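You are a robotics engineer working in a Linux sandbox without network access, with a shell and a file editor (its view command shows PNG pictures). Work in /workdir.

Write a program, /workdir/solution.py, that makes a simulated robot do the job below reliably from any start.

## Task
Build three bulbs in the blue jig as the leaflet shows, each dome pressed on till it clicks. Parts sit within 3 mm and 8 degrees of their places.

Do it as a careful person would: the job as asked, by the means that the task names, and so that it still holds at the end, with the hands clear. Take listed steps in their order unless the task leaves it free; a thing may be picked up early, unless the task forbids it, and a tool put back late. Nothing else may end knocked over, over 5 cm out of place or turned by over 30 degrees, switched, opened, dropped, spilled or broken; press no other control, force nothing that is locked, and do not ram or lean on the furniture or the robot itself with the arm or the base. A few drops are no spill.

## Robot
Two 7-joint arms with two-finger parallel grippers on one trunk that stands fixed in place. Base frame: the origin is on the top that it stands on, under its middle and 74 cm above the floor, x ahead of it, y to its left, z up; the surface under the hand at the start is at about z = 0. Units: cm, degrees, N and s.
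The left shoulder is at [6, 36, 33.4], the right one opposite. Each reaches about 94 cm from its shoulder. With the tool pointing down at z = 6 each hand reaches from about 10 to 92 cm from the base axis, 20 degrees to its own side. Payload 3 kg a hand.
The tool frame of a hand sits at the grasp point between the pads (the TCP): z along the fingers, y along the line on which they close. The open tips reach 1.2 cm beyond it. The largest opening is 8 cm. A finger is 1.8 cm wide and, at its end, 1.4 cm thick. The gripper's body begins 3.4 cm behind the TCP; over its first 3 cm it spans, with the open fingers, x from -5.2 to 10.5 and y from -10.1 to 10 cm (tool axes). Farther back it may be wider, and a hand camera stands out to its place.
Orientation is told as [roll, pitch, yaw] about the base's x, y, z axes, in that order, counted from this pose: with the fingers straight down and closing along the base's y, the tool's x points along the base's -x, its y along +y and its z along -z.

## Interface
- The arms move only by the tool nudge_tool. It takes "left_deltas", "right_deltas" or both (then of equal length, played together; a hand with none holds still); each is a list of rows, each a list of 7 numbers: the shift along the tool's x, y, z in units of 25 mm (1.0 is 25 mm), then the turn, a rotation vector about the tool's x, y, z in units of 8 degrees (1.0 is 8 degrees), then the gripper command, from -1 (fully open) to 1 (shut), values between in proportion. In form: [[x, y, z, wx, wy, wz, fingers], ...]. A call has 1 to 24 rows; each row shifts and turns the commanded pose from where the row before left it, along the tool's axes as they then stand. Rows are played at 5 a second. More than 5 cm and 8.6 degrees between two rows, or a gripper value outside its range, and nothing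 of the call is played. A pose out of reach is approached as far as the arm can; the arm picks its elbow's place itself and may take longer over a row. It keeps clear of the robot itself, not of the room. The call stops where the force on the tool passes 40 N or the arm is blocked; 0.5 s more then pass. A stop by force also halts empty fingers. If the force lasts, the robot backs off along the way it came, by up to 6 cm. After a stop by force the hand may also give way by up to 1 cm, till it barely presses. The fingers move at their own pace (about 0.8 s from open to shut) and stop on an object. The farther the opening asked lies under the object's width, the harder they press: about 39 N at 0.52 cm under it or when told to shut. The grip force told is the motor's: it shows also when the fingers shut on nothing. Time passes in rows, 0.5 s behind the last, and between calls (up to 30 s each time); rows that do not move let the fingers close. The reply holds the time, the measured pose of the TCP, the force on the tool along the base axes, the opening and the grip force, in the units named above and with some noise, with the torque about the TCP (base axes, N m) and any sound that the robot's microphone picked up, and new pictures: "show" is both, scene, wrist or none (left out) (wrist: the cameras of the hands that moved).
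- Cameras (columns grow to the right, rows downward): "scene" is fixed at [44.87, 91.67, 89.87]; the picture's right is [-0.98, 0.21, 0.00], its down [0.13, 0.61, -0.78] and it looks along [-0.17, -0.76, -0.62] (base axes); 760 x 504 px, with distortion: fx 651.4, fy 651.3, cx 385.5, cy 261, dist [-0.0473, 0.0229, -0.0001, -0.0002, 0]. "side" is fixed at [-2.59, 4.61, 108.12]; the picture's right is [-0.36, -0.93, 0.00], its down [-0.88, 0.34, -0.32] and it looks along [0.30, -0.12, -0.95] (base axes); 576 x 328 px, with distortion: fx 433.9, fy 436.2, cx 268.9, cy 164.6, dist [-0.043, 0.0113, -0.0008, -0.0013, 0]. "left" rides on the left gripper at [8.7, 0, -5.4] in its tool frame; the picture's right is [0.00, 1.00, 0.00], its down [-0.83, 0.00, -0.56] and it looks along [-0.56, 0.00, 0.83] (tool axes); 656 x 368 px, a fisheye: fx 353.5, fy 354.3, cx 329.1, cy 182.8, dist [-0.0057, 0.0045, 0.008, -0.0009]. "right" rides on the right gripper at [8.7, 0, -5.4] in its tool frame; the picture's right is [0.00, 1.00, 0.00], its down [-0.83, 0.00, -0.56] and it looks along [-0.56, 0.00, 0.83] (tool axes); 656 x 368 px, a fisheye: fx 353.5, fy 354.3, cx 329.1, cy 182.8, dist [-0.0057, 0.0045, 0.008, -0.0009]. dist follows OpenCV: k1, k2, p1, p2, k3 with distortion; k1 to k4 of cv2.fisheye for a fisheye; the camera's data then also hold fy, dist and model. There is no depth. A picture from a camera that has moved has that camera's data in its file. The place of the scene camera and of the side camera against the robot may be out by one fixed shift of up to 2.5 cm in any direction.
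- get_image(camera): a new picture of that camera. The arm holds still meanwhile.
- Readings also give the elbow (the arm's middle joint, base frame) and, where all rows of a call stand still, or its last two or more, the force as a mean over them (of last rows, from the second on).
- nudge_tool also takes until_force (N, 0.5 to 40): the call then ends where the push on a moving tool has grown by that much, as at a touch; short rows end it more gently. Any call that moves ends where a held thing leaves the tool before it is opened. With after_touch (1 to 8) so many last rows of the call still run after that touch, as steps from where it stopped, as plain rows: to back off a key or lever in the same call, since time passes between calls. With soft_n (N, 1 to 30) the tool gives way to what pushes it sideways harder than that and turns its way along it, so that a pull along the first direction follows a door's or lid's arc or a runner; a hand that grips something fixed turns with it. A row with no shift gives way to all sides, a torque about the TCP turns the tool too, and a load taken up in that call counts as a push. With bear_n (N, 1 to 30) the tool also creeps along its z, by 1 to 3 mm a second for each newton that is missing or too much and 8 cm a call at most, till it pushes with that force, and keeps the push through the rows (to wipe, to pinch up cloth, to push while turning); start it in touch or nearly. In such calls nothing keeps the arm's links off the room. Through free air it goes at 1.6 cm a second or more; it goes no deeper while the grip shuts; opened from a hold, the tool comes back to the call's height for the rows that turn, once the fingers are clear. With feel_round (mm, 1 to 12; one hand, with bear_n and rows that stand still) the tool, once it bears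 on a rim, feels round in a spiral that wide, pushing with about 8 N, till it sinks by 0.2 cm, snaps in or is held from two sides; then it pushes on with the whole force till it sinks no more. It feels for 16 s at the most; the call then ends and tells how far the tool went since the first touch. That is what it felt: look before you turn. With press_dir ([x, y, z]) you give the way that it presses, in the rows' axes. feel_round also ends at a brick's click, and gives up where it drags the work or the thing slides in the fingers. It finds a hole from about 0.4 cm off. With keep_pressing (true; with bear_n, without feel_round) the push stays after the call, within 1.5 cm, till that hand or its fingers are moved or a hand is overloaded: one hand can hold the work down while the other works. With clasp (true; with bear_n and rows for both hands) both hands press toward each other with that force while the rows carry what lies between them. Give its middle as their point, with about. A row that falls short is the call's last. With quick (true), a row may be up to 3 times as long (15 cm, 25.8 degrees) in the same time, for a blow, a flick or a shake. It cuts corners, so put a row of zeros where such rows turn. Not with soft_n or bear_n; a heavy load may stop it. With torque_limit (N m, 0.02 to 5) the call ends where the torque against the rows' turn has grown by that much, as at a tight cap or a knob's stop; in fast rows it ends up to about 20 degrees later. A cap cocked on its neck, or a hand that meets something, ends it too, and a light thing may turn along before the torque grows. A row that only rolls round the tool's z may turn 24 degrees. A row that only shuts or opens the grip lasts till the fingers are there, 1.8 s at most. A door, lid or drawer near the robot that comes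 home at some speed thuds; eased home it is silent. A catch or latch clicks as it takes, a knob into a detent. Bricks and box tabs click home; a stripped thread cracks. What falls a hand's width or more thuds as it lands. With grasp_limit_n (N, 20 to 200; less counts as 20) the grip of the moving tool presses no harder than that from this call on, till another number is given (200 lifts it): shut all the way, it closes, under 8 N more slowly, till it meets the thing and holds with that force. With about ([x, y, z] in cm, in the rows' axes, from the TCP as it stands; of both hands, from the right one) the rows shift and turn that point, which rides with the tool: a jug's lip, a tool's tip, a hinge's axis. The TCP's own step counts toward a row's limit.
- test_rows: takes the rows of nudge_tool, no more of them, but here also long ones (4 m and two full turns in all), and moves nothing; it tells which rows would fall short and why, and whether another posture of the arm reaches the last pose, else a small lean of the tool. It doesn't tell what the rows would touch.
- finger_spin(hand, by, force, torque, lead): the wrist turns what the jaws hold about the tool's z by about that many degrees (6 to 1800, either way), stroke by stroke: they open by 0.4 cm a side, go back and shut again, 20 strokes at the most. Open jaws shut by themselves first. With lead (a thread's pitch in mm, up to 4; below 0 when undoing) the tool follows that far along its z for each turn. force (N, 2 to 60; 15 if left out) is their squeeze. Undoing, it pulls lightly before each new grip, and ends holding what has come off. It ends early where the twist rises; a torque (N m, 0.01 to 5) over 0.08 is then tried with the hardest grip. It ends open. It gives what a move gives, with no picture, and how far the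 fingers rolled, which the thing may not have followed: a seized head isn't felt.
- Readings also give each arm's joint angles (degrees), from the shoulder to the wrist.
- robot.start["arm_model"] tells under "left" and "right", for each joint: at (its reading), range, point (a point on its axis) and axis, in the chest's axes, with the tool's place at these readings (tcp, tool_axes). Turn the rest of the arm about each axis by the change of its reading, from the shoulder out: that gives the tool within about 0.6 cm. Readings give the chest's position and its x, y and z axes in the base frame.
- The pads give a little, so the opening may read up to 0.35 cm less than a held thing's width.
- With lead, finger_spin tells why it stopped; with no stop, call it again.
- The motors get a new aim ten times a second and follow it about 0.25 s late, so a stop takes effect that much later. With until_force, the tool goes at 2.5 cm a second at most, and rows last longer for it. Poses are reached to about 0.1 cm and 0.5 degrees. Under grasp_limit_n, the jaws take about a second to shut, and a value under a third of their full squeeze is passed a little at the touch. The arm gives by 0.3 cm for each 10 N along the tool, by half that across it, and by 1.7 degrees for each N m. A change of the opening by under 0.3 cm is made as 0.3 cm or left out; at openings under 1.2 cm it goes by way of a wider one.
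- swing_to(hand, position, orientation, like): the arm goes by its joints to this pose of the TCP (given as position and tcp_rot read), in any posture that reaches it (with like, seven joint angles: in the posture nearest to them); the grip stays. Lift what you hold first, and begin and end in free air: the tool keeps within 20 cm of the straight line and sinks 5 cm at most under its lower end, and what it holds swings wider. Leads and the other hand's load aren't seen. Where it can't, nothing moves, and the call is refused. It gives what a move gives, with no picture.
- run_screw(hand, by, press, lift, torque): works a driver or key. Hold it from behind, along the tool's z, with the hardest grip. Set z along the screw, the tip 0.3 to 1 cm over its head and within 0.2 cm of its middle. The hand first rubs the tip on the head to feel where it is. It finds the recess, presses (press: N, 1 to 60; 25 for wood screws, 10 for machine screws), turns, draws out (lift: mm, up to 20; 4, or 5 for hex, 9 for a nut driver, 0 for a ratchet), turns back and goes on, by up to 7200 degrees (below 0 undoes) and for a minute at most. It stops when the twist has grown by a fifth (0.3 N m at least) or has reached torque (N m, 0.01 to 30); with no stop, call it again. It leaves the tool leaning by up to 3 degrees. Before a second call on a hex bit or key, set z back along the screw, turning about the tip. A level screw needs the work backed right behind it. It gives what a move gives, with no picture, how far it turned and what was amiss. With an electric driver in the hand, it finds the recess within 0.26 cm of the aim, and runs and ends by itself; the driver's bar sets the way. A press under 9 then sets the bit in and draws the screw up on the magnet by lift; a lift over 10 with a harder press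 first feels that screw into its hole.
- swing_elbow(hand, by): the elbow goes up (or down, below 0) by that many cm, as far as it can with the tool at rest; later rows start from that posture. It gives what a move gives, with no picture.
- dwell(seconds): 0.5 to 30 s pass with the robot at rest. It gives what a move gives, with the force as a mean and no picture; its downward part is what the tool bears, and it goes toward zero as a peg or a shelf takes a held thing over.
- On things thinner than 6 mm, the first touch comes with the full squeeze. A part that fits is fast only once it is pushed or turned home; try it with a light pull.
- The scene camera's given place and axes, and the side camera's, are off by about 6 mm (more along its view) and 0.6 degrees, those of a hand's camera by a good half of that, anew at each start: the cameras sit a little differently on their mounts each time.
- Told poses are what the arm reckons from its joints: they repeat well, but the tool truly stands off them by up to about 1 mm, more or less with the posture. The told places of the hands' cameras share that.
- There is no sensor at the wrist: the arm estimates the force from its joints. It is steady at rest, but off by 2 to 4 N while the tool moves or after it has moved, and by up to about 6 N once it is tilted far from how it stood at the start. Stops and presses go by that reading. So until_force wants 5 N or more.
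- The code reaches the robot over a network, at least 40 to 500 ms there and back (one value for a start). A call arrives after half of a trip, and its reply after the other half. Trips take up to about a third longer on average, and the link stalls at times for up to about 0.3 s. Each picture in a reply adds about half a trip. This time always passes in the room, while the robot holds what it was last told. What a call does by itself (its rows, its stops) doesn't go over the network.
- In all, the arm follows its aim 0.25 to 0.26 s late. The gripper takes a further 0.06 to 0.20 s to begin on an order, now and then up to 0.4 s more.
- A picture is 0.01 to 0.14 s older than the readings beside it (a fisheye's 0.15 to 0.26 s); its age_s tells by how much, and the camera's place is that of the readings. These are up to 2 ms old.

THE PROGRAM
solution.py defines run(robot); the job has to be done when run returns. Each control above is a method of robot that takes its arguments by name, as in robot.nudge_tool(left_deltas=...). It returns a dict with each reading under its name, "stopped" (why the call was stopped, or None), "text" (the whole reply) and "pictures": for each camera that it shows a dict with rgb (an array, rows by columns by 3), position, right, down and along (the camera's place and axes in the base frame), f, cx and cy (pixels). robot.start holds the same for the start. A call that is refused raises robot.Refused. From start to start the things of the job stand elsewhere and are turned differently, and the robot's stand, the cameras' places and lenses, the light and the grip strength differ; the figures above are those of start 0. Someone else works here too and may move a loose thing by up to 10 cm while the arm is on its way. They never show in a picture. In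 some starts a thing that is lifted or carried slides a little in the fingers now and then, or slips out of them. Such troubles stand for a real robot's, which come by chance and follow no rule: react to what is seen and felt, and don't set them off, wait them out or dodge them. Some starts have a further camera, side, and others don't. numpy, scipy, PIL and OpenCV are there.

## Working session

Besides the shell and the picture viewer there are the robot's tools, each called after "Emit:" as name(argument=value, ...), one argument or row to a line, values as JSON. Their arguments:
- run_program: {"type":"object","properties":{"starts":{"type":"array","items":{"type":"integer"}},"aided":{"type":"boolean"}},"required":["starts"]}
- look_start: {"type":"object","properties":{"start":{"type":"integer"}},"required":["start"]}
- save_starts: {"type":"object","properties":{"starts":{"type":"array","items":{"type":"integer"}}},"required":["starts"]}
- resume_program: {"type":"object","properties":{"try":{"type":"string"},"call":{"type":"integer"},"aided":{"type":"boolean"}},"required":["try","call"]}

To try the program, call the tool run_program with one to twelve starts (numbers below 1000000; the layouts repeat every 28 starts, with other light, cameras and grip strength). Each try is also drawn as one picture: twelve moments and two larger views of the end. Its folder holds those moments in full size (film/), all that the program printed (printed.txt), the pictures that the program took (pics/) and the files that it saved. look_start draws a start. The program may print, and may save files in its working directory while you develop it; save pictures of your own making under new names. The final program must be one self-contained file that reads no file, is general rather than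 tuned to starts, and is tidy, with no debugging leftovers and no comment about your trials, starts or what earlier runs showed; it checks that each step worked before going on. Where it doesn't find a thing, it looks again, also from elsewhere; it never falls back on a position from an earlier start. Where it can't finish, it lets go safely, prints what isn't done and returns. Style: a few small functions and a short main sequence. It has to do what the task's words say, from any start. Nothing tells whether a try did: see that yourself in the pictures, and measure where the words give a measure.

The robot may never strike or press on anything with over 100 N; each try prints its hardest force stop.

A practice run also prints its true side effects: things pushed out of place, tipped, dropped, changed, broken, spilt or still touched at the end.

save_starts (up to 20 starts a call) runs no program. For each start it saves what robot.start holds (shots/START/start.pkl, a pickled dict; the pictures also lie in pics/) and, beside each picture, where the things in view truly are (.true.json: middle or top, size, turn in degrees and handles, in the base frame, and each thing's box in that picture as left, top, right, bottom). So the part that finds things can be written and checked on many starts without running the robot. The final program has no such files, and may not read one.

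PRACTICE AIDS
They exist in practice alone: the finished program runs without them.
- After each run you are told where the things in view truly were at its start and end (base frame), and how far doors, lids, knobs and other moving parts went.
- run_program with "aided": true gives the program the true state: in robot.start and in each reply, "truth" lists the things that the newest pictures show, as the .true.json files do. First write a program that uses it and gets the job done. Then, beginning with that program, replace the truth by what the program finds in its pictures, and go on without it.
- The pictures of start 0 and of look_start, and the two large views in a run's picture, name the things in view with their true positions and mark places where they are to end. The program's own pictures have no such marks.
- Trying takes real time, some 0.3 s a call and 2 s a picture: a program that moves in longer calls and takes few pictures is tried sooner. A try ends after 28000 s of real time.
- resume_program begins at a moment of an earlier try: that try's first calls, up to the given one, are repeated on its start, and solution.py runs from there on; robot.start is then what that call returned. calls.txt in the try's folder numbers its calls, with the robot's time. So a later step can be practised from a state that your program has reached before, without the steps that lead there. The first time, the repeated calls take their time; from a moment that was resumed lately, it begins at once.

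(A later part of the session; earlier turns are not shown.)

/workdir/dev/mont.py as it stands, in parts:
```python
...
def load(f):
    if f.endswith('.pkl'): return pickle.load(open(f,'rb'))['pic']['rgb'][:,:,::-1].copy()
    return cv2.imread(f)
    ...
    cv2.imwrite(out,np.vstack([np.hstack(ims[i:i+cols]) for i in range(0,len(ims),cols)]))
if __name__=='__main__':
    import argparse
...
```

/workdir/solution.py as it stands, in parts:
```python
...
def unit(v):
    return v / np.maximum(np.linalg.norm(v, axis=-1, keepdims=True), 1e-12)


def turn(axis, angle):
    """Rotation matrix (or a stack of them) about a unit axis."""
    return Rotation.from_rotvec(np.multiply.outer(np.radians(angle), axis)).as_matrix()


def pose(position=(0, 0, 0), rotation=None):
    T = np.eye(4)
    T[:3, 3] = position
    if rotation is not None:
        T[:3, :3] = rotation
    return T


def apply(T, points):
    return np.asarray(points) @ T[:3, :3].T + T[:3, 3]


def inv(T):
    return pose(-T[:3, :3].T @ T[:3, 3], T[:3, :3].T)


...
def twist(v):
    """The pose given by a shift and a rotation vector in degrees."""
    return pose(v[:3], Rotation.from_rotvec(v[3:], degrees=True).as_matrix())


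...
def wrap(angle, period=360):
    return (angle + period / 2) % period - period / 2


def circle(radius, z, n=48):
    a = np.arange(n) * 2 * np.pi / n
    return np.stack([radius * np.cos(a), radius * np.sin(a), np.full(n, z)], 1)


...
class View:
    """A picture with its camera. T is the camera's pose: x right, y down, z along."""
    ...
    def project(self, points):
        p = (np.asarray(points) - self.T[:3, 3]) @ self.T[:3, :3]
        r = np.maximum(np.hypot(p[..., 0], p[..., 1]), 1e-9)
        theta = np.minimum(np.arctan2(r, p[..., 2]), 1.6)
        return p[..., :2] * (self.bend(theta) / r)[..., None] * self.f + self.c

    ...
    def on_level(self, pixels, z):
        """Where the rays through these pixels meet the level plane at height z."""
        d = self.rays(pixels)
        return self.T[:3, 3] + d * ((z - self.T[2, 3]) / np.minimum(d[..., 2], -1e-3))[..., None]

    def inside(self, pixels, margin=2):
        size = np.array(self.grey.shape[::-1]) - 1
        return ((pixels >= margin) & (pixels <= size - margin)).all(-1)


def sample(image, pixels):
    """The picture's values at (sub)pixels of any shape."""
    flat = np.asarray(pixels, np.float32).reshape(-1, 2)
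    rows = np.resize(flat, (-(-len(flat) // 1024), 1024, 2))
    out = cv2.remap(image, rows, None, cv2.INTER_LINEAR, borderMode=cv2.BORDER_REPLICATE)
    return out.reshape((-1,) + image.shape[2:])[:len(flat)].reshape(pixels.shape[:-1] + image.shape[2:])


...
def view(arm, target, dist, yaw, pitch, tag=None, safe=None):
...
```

Emit:
run_program(
  starts=[0],
  aided=true,
)

```text
start 0: the program ran to its end; ended at 67 s after 46 calls; force stops 0; side effects: none; picture: runs/004_start0/film.png
truly, at the start (base frame, cm): bulb body middle [48.7, 8.7, 3.4], turned -147.0 degrees; bulb driver middle [7.5, 7.7, 1.5], turned -10.0 degrees; diode plate middle [20.5, -26.7, 0.7], turned -174.0 degrees; bulb body middle [22.2, 26.7, 4.0], turned 54.0 degrees; bulb driver middle [29.5, 19.6, 2.1], turned 80.0 degrees; diode plate middle [19.6, -49.1, 0.7], turned -68.0 degrees; bulb body middle [19.4, -9.3, 3.4], turned -141.0 degrees; bulb driver middle [25.8, 13.8, 2.1], turned 21.0 degrees; diode plate middle [15.1, -62.6, 0.7], turned 139.0 degrees; opal dome middle [33.4, -32.1, 2.1], turned -107.0 degrees; opal dome middle [42.2, -12.7, 2.1], turned -163.0 degrees; opal dome middle [34.9, -53.4, 2.1], turned -72.0 degrees; leaflet middle [59.6, -18.6, 13.3], turned -92.0 degrees
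truly, at the end (base frame, cm): bulb body middle [48.7, 8.7, 3.4], turned -147.0 degrees; bulb driver middle [7.5, 7.7, 1.5], turned -10.0 degrees; diode plate middle [20.5, -26.7, 0.7], turned -174.0 degrees; bulb body middle [22.2, 26.7, 4.0], turned 54.0 degrees; bulb driver middle [29.5, 19.6, 2.1], turned 80.0 degrees; diode plate middle [19.6, -49.1, 0.7], turned -68.0 degrees; bulb body middle [19.4, -9.3, 3.4], turned -141.0 degrees; bulb driver middle [25.8, 13.8, 2.1], turned 21.0 degrees; diode plate middle [15.1, -62.6, 0.7], turned 139.0 degrees; opal dome middle [33.4, -32.1, 2.1], turned -107.0 degrees; opal dome middle [42.2, -12.7, 2.1], turned -163.0 degrees; opal dome middle [34.9, -53.4, 2.1], turned -72.0 degrees; leaflet middle [59.6, -18.6, 13.3], turned -92.0 degrees; scrap tray middle [32.2, 46.0, 1.5], turned -90.0 degrees
swing [ 36.9 -12.6   2.5 157.6  16.6  52.   27. ] [35.2, -12.7, 4.3, 157.7, 17.0, 51.9, 26.6] [-0.01  0.   -0.01] None 1.4000000000000004
swing [ 44.4 -20.7   0.2 166.7 -10.6  41.5 -37. ] [43.7, -20.8, 1.0, 166.8, -10.2, 41.4, -37.3] [-0.02  0.06  0.03] None 2.3999999999999995
swing [  44.   -20.    -2.   170.3  -18.9   23.4 -121. ] [44.7, -20.1, -3.0, 170.4, -19.6, 23.3, -120.9] [ 0.03 -0.05 -0.03] None 2.9000000000000004
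swing [ 47.7  -1.8  -3.2 168.8  -0.5  13.   45. ] [39.6, -1.8, 5.4, 168.8, 1.0, 13.0, 44.1] [-0.05 -0.02 -0.01] None 4.800000000000001
swing [ 52.5   6.1   1.9 156.7  -0.7  17.2 -35. ] [48.8, 6.1, 5.3, 156.7, -2.1, 17.2, -33.9] [-0.02  0.01  0.01] None 2.6999999999999993
near base
refused [  -6.4  -18.6  -27.3  171.7  160.7  -26.3 -153. ] it found no way there; nothing moved
9 [ 31.97 -30.88  18.39] [58.0, -62.6, -63.1, 173.8, -60.3, 65.6, 11.9]
5 [ 31.96 -30.88  18.39] [58.0, -62.5, -63.1, 173.7, -60.3, 65.5, 11.9]
14 [ 31.97 -30.88  18.39] [58.0, -62.5, -63.1, 173.7, -60.3, 65.5, 11.9]
[ 31.97 -30.88  18.39] [58.0, -62.5, -63.1, 173.7, -60.3, 65.5, 11.9]
swing [ 34.3 -12.5   0.9 151.    0.3  41.4  35. ] [33.9, -12.4, 1.4, 151.0, 0.6, 41.4, 34.8] [ 0.    0.05 -0.02] None 2.6999999999999993
swing [  34.4  -22.7   -2.5  152.5   69.3   43.  -109. ] [34.5, -22.7, -2.5, 152.5, 69.3, 42.9, -108.7] [ 0.02 -0.01 -0.  ] None 3.1999999999999993
0.97
swing [ 63.6  17.   -3.9 120.   22.4  55.6  45. ] [63.8, 17.2, -4.0, 119.8, 22.4, 55.6, 45.2] [ 0.03 -0.04 -0.06] None 4.399999999999999
swing [ 63.6  13.1   1.3 125.7  -5.9  50.4 -21. ] [61.5, 13.2, 3.5, 125.6, -6.4, 50.5, -20.6] [ 0.01 -0.04 -0.01] None 2.5
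swing [  64.2   12.6   -0.2  129.7  -16.    34.3 -103. ] [61.1, 12.6, 2.8, 129.8, -17.4, 34.0, -102.0] [ 0.03 -0.01  0.01] None 2.8000000000000043
refused [ 78.5  32.8  -1.3 107.   -6.7  73.6  -9. ] it found no way there; nothing moved
swing [ 76.2  20.2  -0.7 126.1  -4.7  48.4 -11. ] [75.3, 20.1, 0.1, 126.2, -5.1, 48.2, -10.6] [ 0.04  0.05 -0.06] None 3.1999999999999957
swing [ 23.4 -16.7  -0.6 150.   -0.2  46.7 -67. ] [23.6, -16.6, -0.8, 149.8, -0.2, 47.1, -67.2] [0.03 0.06 0.06] None 2.0
swing [  32.2   13.8    3.6  141.5  109.7   10.3 -129. ] [34.4, 13.7, 1.3, 141.7, 110.2, 11.0, -129.5] [0.01 0.03 0.01] None 3.3999999999999986
```

```bash
cd /workdir; python3 dev/mont.py runs/004_start0/{hand0,hand1,hand2,hand3,fing1,side0}.pkl -r -c 2 -s 1.4 -o dev/m2.png
```

```text
(no output)
```

View /workdir/dev/m2.png

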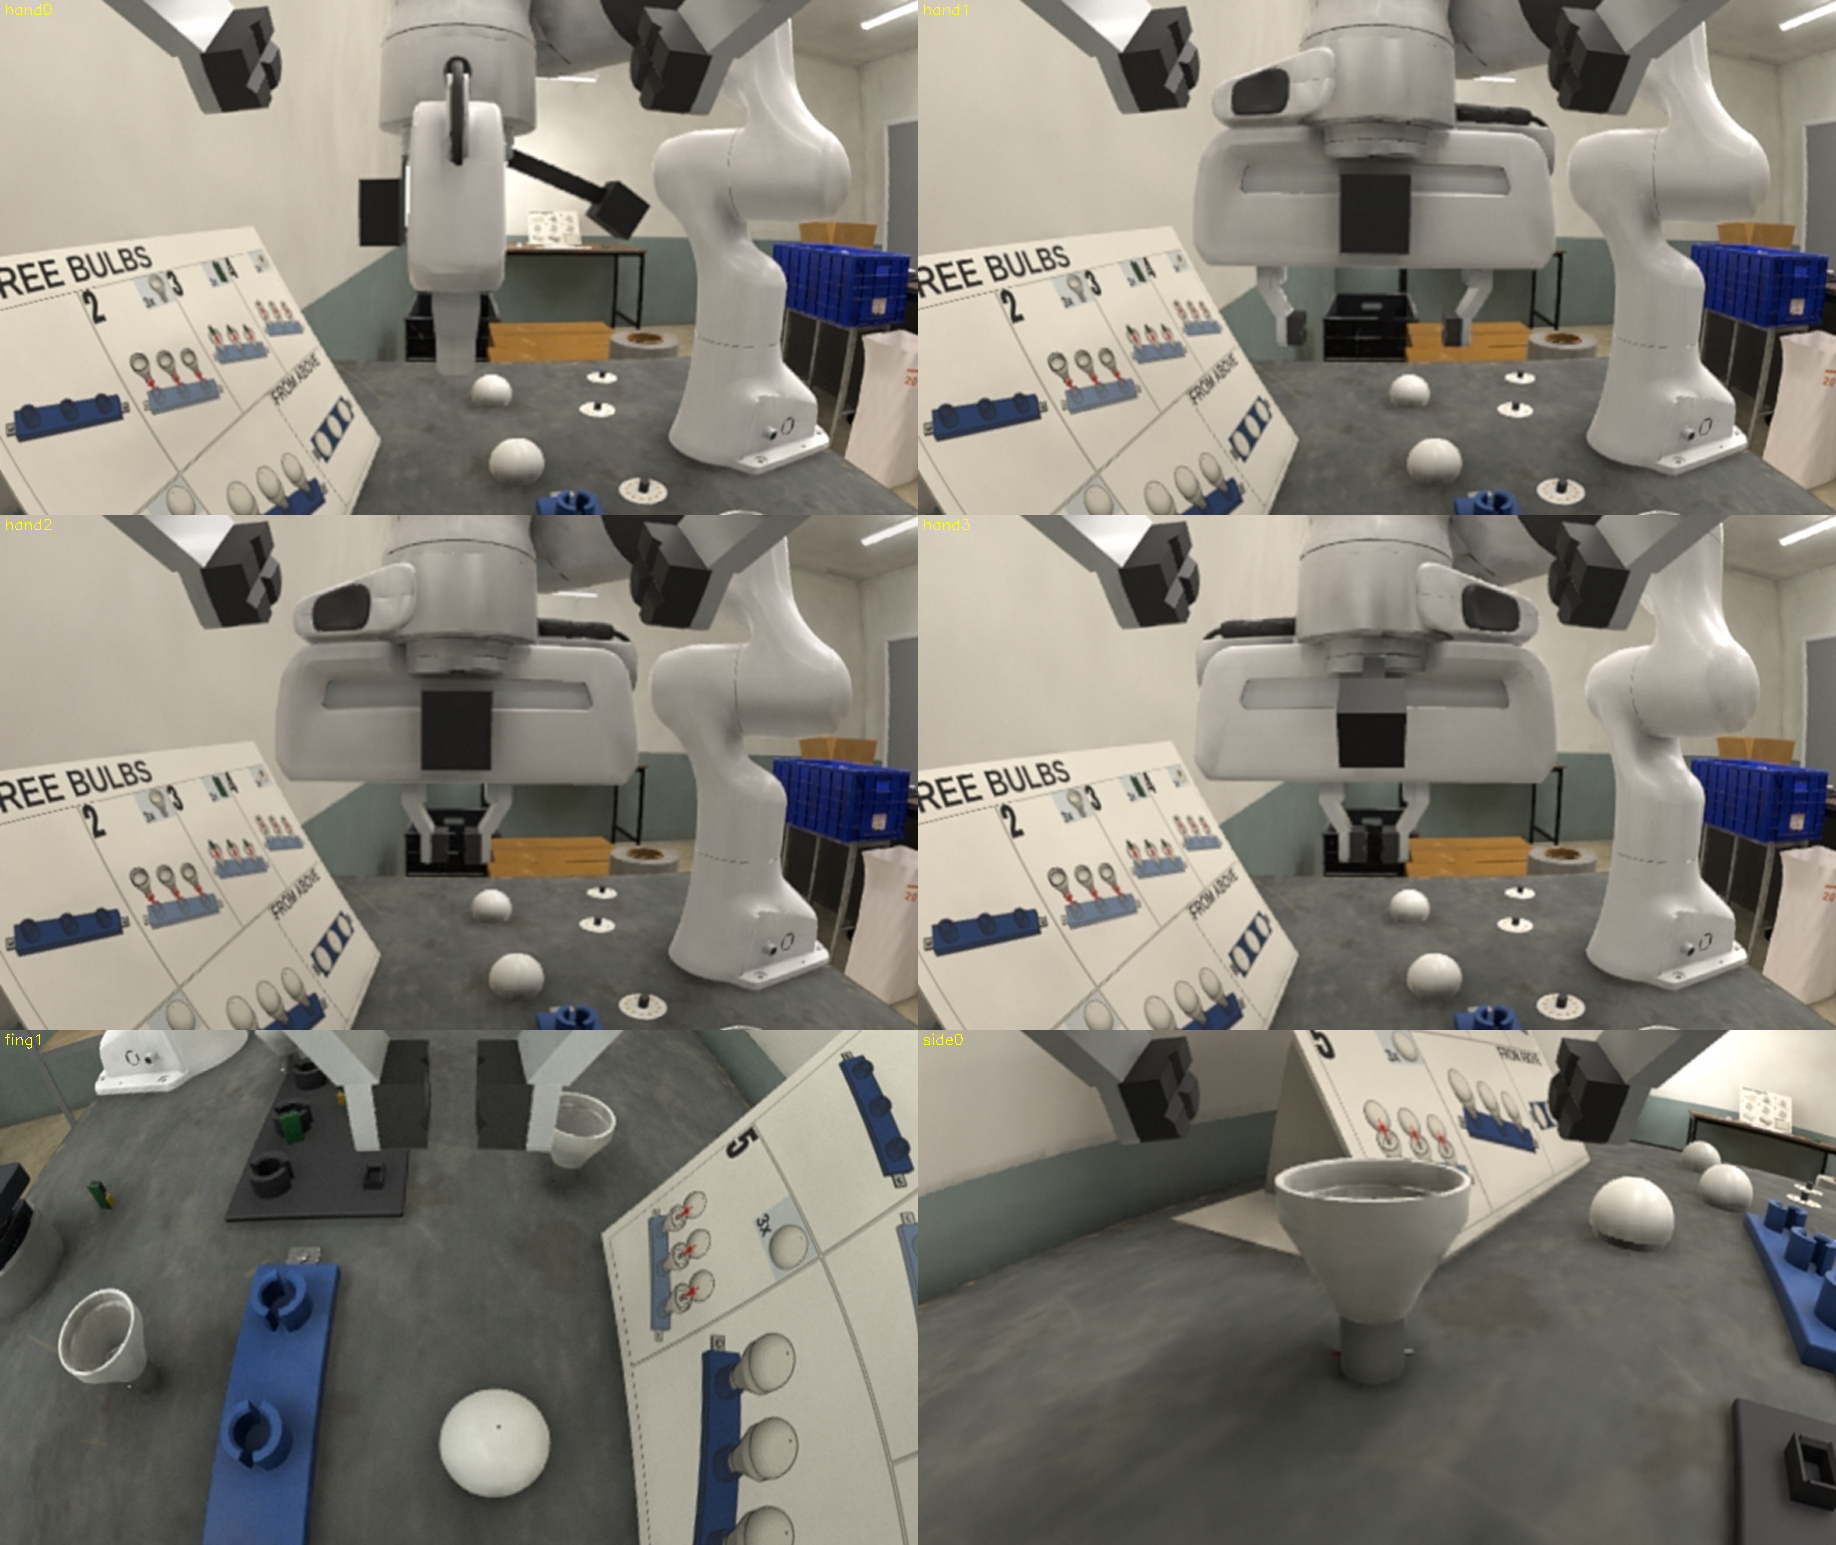

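View /workdir/runs/004_start0/film.png

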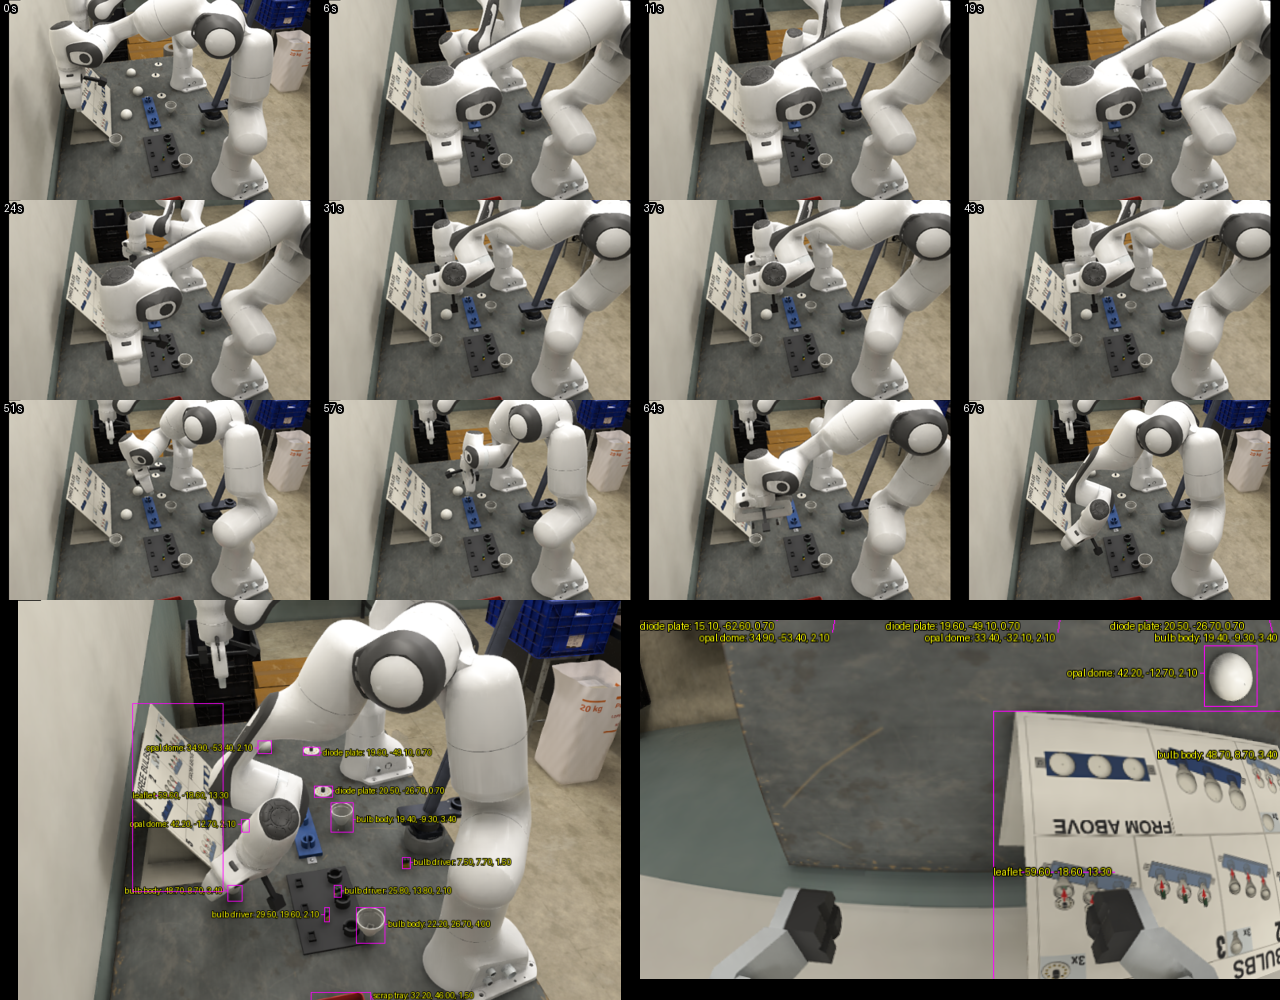

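```bash
cd /workdir; python3 -c "
import pickle,cv2,numpy as np
def c(f,b,s=4,g=1.0):
    im=pickle.load(open(f,'rb'))['pic']['rgb'][::-1,::-1,::-1][b[1]:b[1]+b[3],b[0]:b[0]+b[2]]
    im=np.clip(im*g,0,255).astype(np.uint8)
    return cv2.resize(np.ascontiguousarray(im),(600,450),interpolation=cv2.INTER_CUBIC)
a='runs/003_start0/';b='runs/004_start0/'
o=[c(b+'jr3.pkl',(240,120,180,135),g=1.5),c(a+'body0.pkl',(210,100,228,171),g=1.1),c(b+'jl4.pkl',(190,80,280,210),g=1.1),
c(a+'drv0.pkl',(95,195,120,90),g=2),c(a+'drv1.pkl',(260,130,120,90),g=2),c(a+'drv2.pkl',(360,295,96,72),g=2),
c(a+'jig1.pkl',(510,293,100,75)),c(a+'drv0.pkl',(265,125,120,90),g=2),c(b+'side0.pkl',(470,95,100,75))]
cv2.imwrite('dev/m1.png',np.vstack([np.hstack(o[i:i+3]) for i in (0,3,6)]))
"
```

```text
(no output)
```

View /workdir/dev/m1.png

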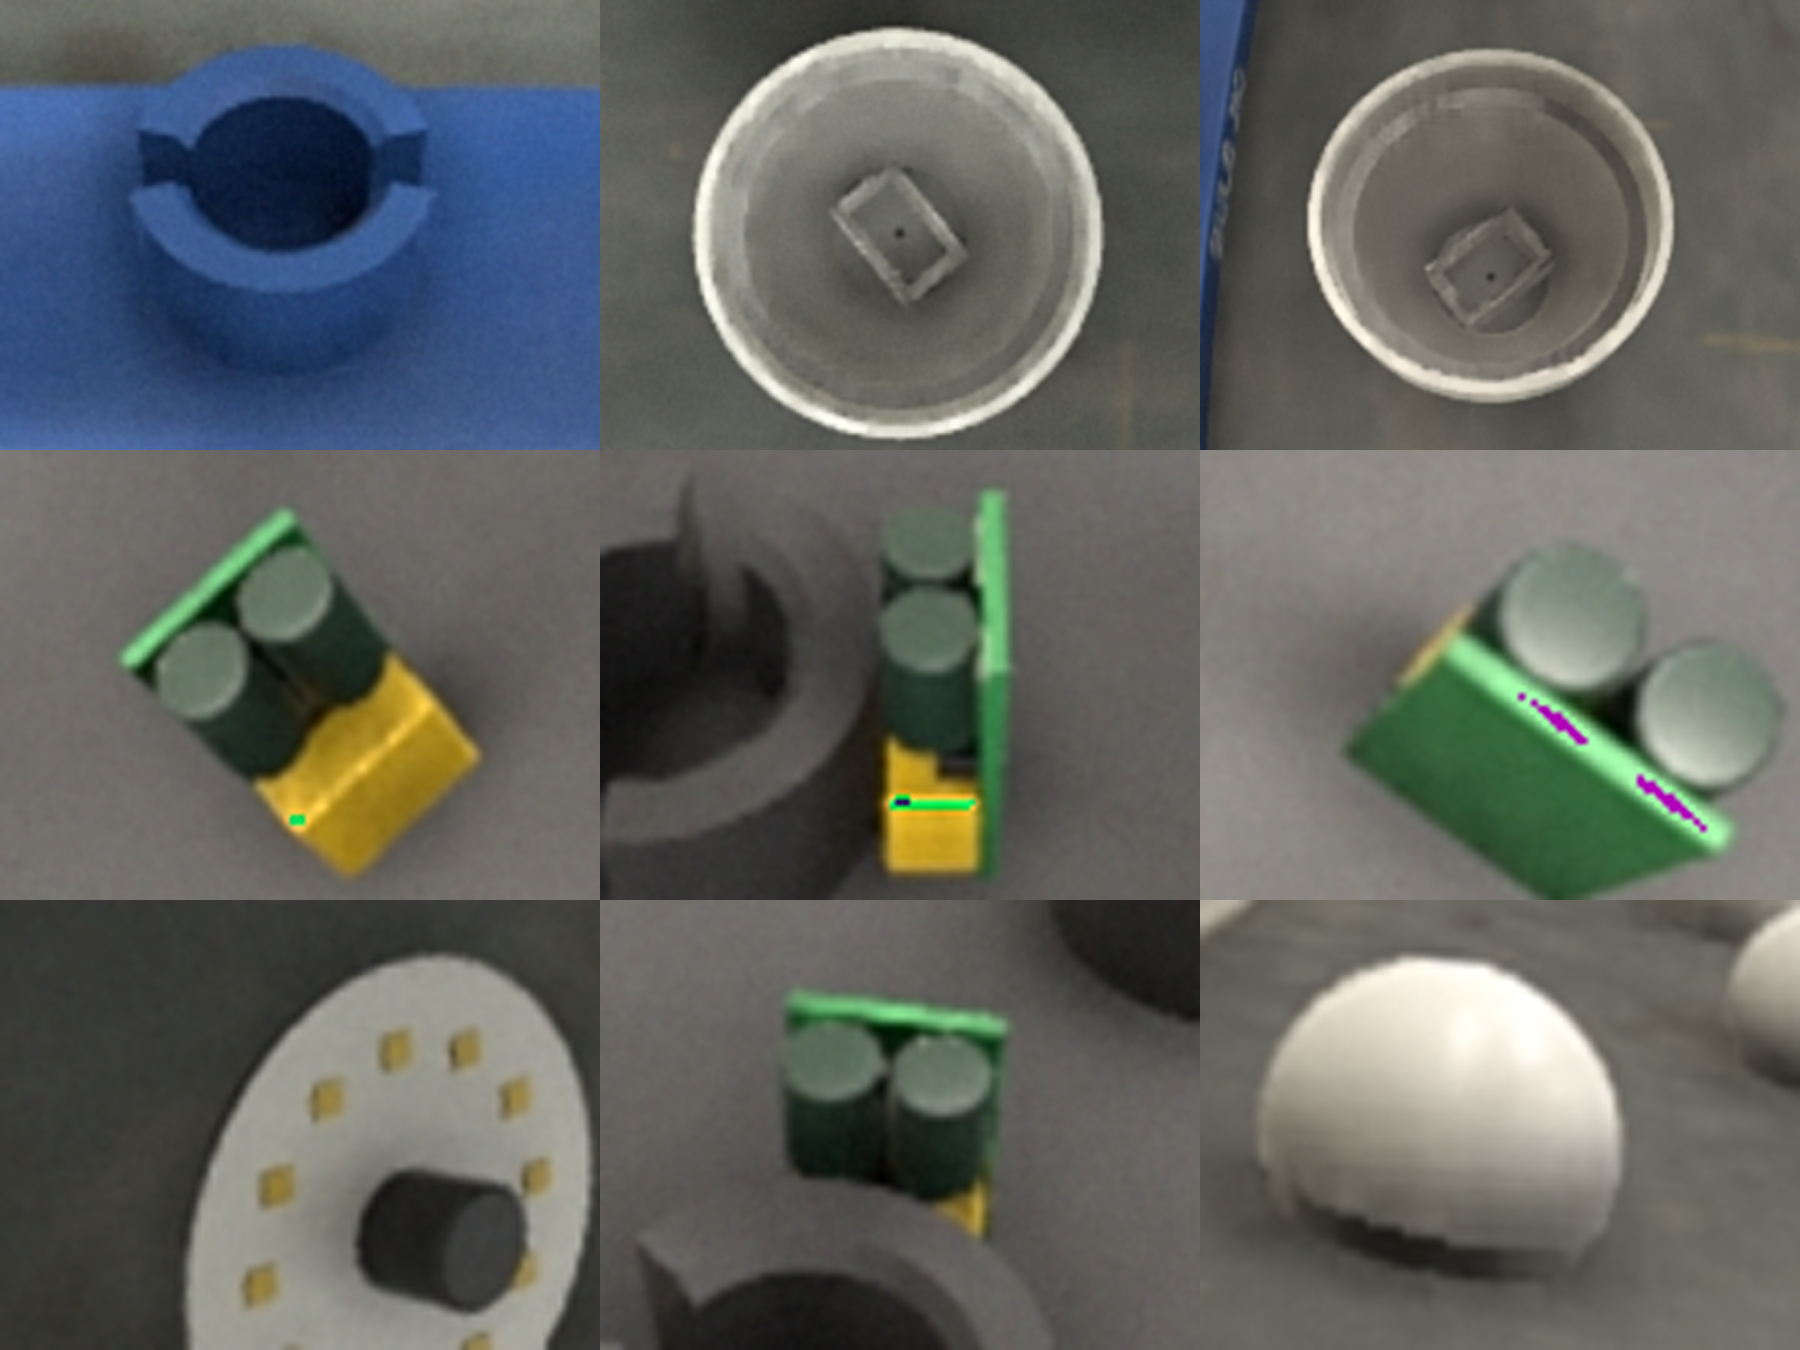

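```bash
cd /workdir
cat > dev/lib.py <<'EOF'
import pickle, time, glob, json, sys, os
for _f in sorted(glob.glob('/workdir/src/*.py')): exec(compile(open(_f).read(), _f, 'exec'))
np.set_printoptions(precision=2, suppress=True, linewidth=200)
def loadview(f, off=None):
    d = pickle.load(open(f, 'rb')); v = View(d['pic'], tool=pose(d['p'], d['R'])); v.d = d
    if off is not None: v.T = v.told @ twist(off)
    return v
def draw(view, pts, centre=None, size=200, s=4, gain=1.0, col=None):
    im = np.clip(view.rgb[:, :, ::-1] * gain, 0, 255).astype(np.uint8)
    px = [view.project(p) if p.shape[-1] == 3 else p for p in pts]
    c = np.concatenate([p.reshape(-1, 2) for p in px]).mean(0) if centre is None else view.project(centre)
    w, h = (size, size) if np.isscalar(size) else size
    o = np.round(c - [w / 2, h / 2])
    M = np.array([[s, 0, -o[0] * s], [0, s, -o[1] * s]], float)
    im = cv2.warpAffine(im, M, (int(w * s), int(h * s)), flags=cv2.INTER_CUBIC)
    cols = [(0, 0, 255), (0, 255, 0), (255, 255, 0), (255, 0, 255), (0, 255, 255), (255, 128, 0)]
    for i, p in enumerate(px):
        for q in p.reshape(-1, 2): cv2.circle(im, tuple(int(a) for a in np.round((q - o) * s * 4)), 4, cols[i % 6], -1, cv2.LINE_AA, 2)
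    return im[::-1, ::-1].copy()
def sheet(ims, cols, out='/workdir/dev/m1.png'):
    h = max(i.shape[0] for i in ims); w = max(i.shape[1] for i in ims)
    ims = [cv2.copyMakeBorder(i, 0, h - i.shape[0], 0, w - i.shape[1], 0) for i in ims]
    while len(ims) % cols: ims.append(ims[0] * 0)
    cv2.imwrite(out, np.vstack([np.hstack(ims[i:i + cols]) for i in range(0, len(ims), cols)]))
EOF
cat > dev/meas.py <<'EOF'
exec(open('/workdir/dev/lib.py').read())
GREY = np.ones(3) / 3; BLUE = np.array([-0.7, -0.3, 1.0])
def ring(c, r, z, sign, n=40, keep=None):
    p = circle(r, z, n); out = unit(p * [1, 1, 0]); e = np.stack([p + c, np.cross(Z, out), sign * out], 1)
    return e if keep is None else e[keep(out)]
def line(a, b, bright, n=12):
    a, b = np.array(a, float), np.array(b, float); s = (np.arange(n) + .5) / n
    return np.stack([a + s[:, None] * (b - a), np.tile(unit(b - a), (n, 1)), np.tile(bright, (n, 1))], 1)
def search(view, E, ch, reach):
    px = view.project(E[:, 0]); t = unit(view.project(E[:, 0] + .01 * E[:, 1]) - px); n = t[:, ::-1] * [1, -1]
    n *= np.sign(((view.project(E[:, 0] + .01 * E[:, 2]) - px) * n).sum(1))[:, None]
    s = np.arange(-reach - 1, reach + 1.01, .5)
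    prof = sum(sample(view.rgb, px[:, None] + s[:, None] * n[:, None] + k * t[:, None]) for k in (-1, 0, 1)) @ ch / 3
    g = ndimage.gaussian_filter1d(prof, 1.2, 1, order=1)[:, 1:-1] * 2
    i = np.clip(g.argmax(1), 1, g.shape[1] - 2); k = np.arange(len(i))
    a, b, c = g[k, i - 1], g[k, i], g[k, i + 1]
    off = s[1:-1][i] + .25 * (a - c) / np.minimum(a - 2 * b + c, -1e-6)
    ok = (b > 2) & (b >= a) & (b >= c) & view.inside(px, 4)
    return px + off[:, None] * n, n, ok
def fit(items, x0, sig, reaches=(12, 8, 5, 3, 2, 2)):
    """items(x) -> list of (view, camT, E world, channel)"""
    x = np.array(x0, float)
    for reach in reaches:
        obs = []
        for v, T, E, ch in items(x, x):
            v.T = T; obs.append(search(v, E, ch, reach))
        xr = x.copy()
        def res(x):
            out = []
            for (v, T, E, ch), (e, n, ok) in zip(items(x, xr), obs):
                v.T = T; out.append(((v.project(E[:, 0]) - e) * n).sum(1)[ok])
            return np.concatenate(out + [.3 * (x - x0) / sig])
        r = least_squares(res, x, loss='cauchy', f_scale=max(.3, reach / 6), max_nfev=15); x = r.x
    print('n', len(r.fun), 'mad', np.median(np.abs(r.fun)))
    return x, obs
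def world(T, E): return np.stack([apply(T, E[:, 0]), E[:, 1] @ T[:3, :3].T, E[:, 2] @ T[:3, :3].T], 1)
EOF
cat > dev/m_jig.py <<'EOF'
exec(open('/workdir/dev/meas.py').read())
V = [(loadview(f'runs/004_start0/jr{i}.pkl'), 0) for i in range(5)] + [(loadview(f'runs/003_start0/jig{i}.pkl'), 0) for i in range(2)] + [(loadview(f'runs/004_start0/jl{i}.pkl'), 1) for i in range(3)]
v = V[5][0]; print(v.on_level([[656-324, 368-185],[656-206,368-185],[656-441,368-185]], 3), v.on_level([[656-169,368-150],[656-479,368-225]],1.2))
def items(x, xr):
    out = []
    J = pose([x[0], x[1], 0], turn(Z, x[2])); L, W, H, P, RO, RZ, RI, RIZ = x[3:11]
    Jr = pose([xr[0], xr[1], 0], turn(Z, xr[2]))
    for v, k in V:
        T = v.told @ twist(x[11 + 6 * k:17 + 6 * k]); c = apply(inv(Jr), v.told[:3, 3])
        E = []
        for sg in (1, -1):
            if c[1] * sg < 2.8: E.append(line([-L, sg * W, H], [L, sg * W, H], -sg * Y, 40)[np.abs(wrap((np.arange(40) + .5) / 40 * 24 - 12 + 2 * c[0] * 0, 9)) > 2.6])
            else: E.append(line([-L, sg * W, 0], [L, sg * W, 0], -sg * Y, 30))
            if c[0] * sg < 11:
                for a in (1, -1): E.append(line([sg * L, a * 1.5, H], [sg * L, a * W, H], -sg * X, 5))
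        out.append((v, T, world(J, np.concatenate(E)), BLUE))
        E = []
        for i in (-1, 0, 1):
            d = unit((c - [9 * i, 0, 0]) * [1, 1, 0])
            E.append(ring(X * P * i, RO, RZ, -1, keep=lambda o: (np.abs(o[:, 1]) > .4) & (o @ d > .3)))
            E.append(ring(X * P * i, RI, RIZ, 1, keep=lambda o: (np.abs(o[:, 1]) > .4) & (o @ d < -.3)))
        out.append((v, T, world(J, np.concatenate(E)), Z))
    return out
x0 = np.array([29, -12.8, 90, 12, 2.9, 1.2, 9, 1.8, 3, 1.15, 2.8] + [0] * 12, float)
x, obs = fit(items, x0, np.array([9] * 11 + [.4, .4, .4, .5, .5, .5] * 2))
print(x[:11].round(3), x[11:17], x[17:]); np.save('dev/cal0.npy', x)
it = items(x, x); ims = []
for i in (1, 3, 4, 7):
    it[2 * i][0].T = it[2 * i][1]; ims.append(draw(it[2 * i][0], [it[2 * i][2][:, 0], it[2 * i + 1][2][:, 0]], size=(400, 300), s=2, gain=1.4))
sheet(ims, 2)
EOF
python3 dev/m_jig.py
```

```text
[[ 28.94 -12.94   3.  ]
 [ 28.95  -4.29   3.  ]
 [ 28.94 -21.47   3.  ]] [[ 31.8   -0.32   1.2 ]
 [ 25.7  -25.46   1.2 ]]
n 1208 mad 0.26807211157136035
[ 29.18 -13.01  90.11  12.45   2.97   0.99   8.78   1.8    3.09   1.13   2.88] [-0.09  0.08  0.39 -0.54  0.02 -0.19] [-0.09 -0.01  0.05  0.79 -0.03 -0.13]
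```

View /workdir/dev/m1.png

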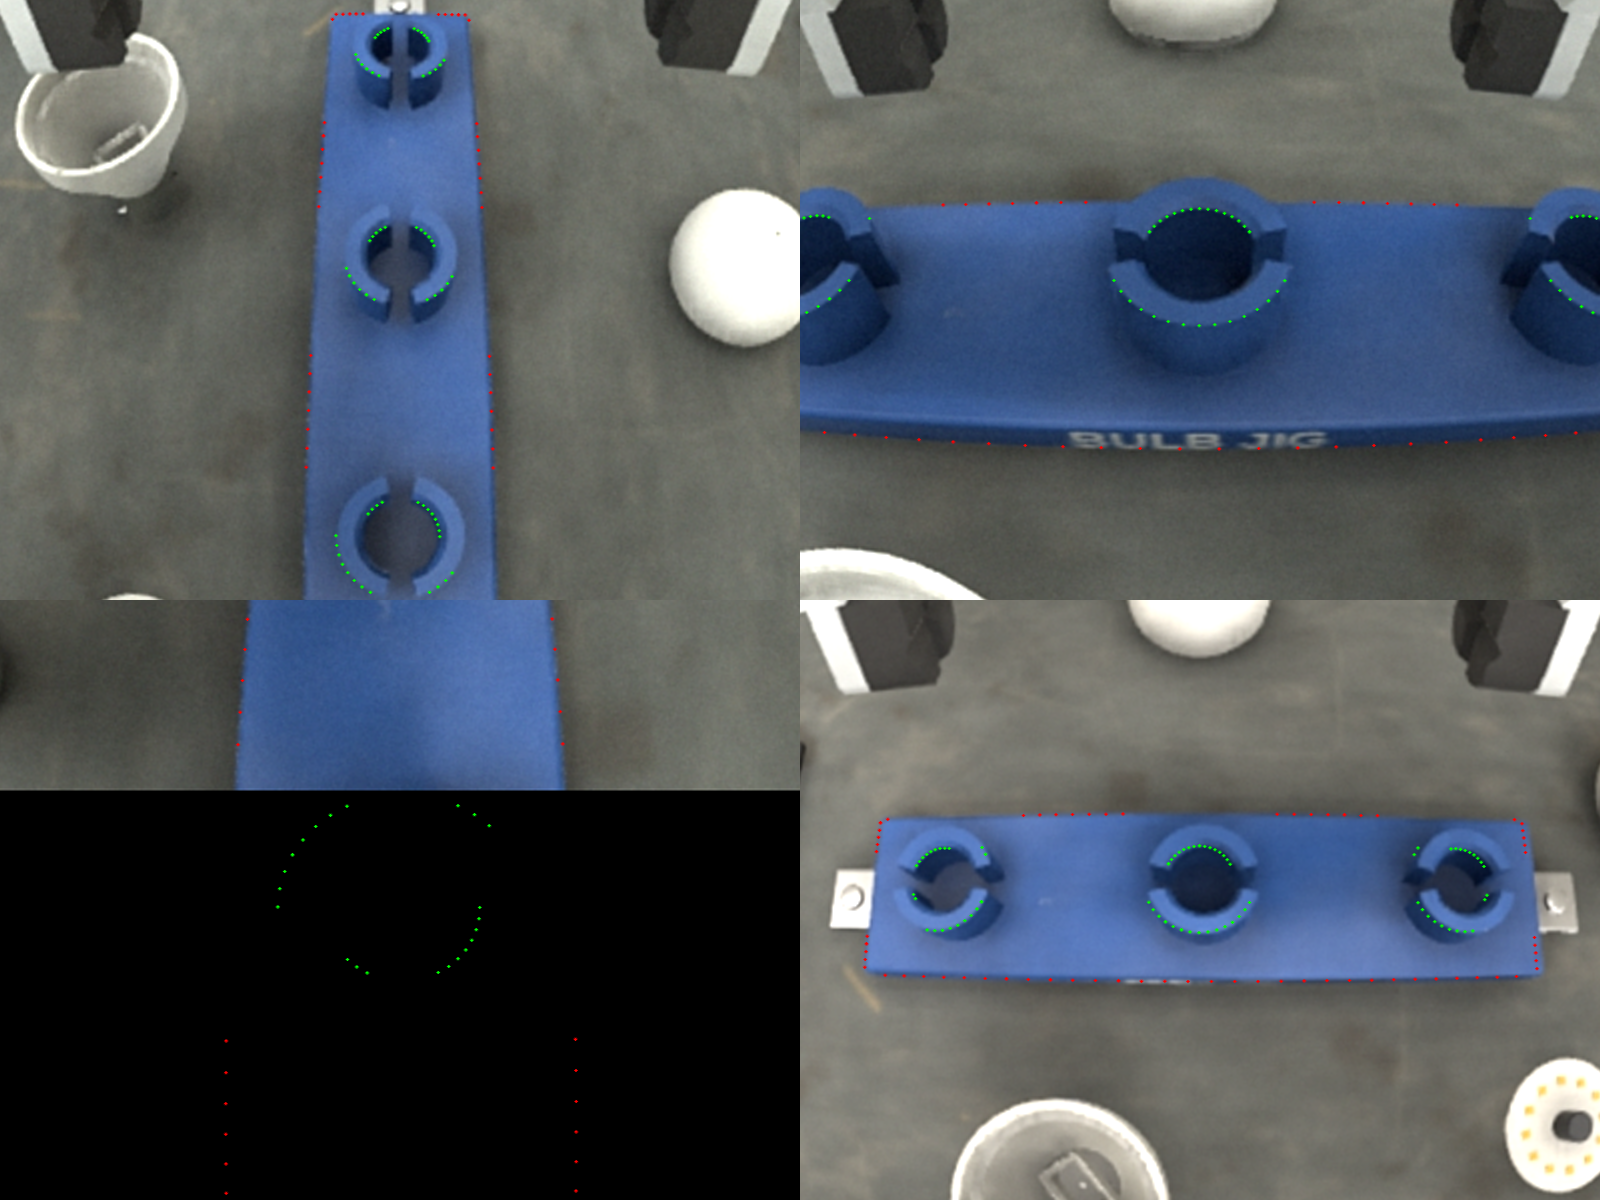

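```bash
cd /workdir; cat > dev/m_parts.py <<'EOF'
exec(open('/workdir/dev/meas.py').read())
x = np.load('dev/cal0.npy'); OR, OL = x[11:17], x[17:23]
def rect(v, origin, ax, ay, xr, yr, s=60, gain=1.3, step=1.0):
    xs = np.arange(xr[0], xr[1], 1 / s); ys = np.arange(yr[1], yr[0], -1 / s)
    P = np.array(origin) + xs[None, :, None] * np.array(ax) + ys[:, None, None] * np.array(ay)
    px = v.project(P).astype(np.float32)
    im = np.clip(cv2.remap(v.rgb, px, None, cv2.INTER_CUBIC)[:, :, ::-1] * gain, 0, 255).astype(np.uint8); o = im.copy()
    for a in np.arange(np.ceil(xr[0] / step) * step, xr[1], step):
        c = int(round((a - xr[0]) * s)); cv2.line(o, (c, 0), (c, 2000), (0, 0, 255), 1); cv2.putText(im, '%g' % a, (c + 2, 12), 0, .4, (0, 255, 255))
    for a in np.arange(np.ceil(yr[0] / step) * step, yr[1], step):
        c = int(round((yr[1] - a) * s)); cv2.line(o, (0, c), (2000, c), (0, 0, 255), 1); cv2.putText(im, '%g' % a, (2, c - 2), 0, .4, (0, 255, 255))
    return cv2.addWeighted(im, .7, o, .3, 0)
if __name__ == '__main__':
    ims = []
    v = loadview('runs/004_start0/hand0.pkl', OL); T = pose(v.d['op'], v.d['oR']); print(v.T[:3, 3], T[:3, 3])
    ims.append(rect(v, T[:3, 3], T[:3, 0], -T[:3, 2], (-7, 12), (-2, 14), 45))
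    v = loadview('runs/004_start0/hand2.pkl', OL); T = pose(v.d['op'], v.d['oR'])
    ims.append(rect(v, apply(T, [-.9, 0, 0]), T[:3, 1], -T[:3, 2], (-11.5, 11.5), (-2, 14), 45))
    v = loadview('runs/004_start0/side0.pkl', OL); c = np.array([48.7, 8.7, 0]); d = unit((c - v.T[:3, 3]) * [1, 1, 0]); print(v.T[:3, 3] - c)
    ims.append(rect(v, c, np.cross(d, Z), Z, (-4, 4), (-1, 8), 80))
    v = loadview('runs/004_start0/hand0.pkl', OL); c = np.array([33.4, -32.1, 0]); d = unit((c - v.T[:3, 3]) * [1, 1, 0]); print(v.T[:3, 3] - c)
    v = loadview('runs/004_start0/side0.pkl', OL); c = np.array([42.2, -12.7, 0]); d = unit((c - v.T[:3, 3]) * [1, 1, 0]); print(v.T[:3, 3] - c)
    ims.append(rect(v, c, np.cross(d, Z), Z, (-4, 4), (-2, 7), 80))
    sheet(ims, 2)
EOF
python3 dev/m_parts.py
```

```text
[39.91 15.65 28.71] [ 40.   -11.97  22.02]
[-7.78 11.93 10.13]
[ 6.51 47.75 28.71]
[-1.28 33.33 10.13]
```

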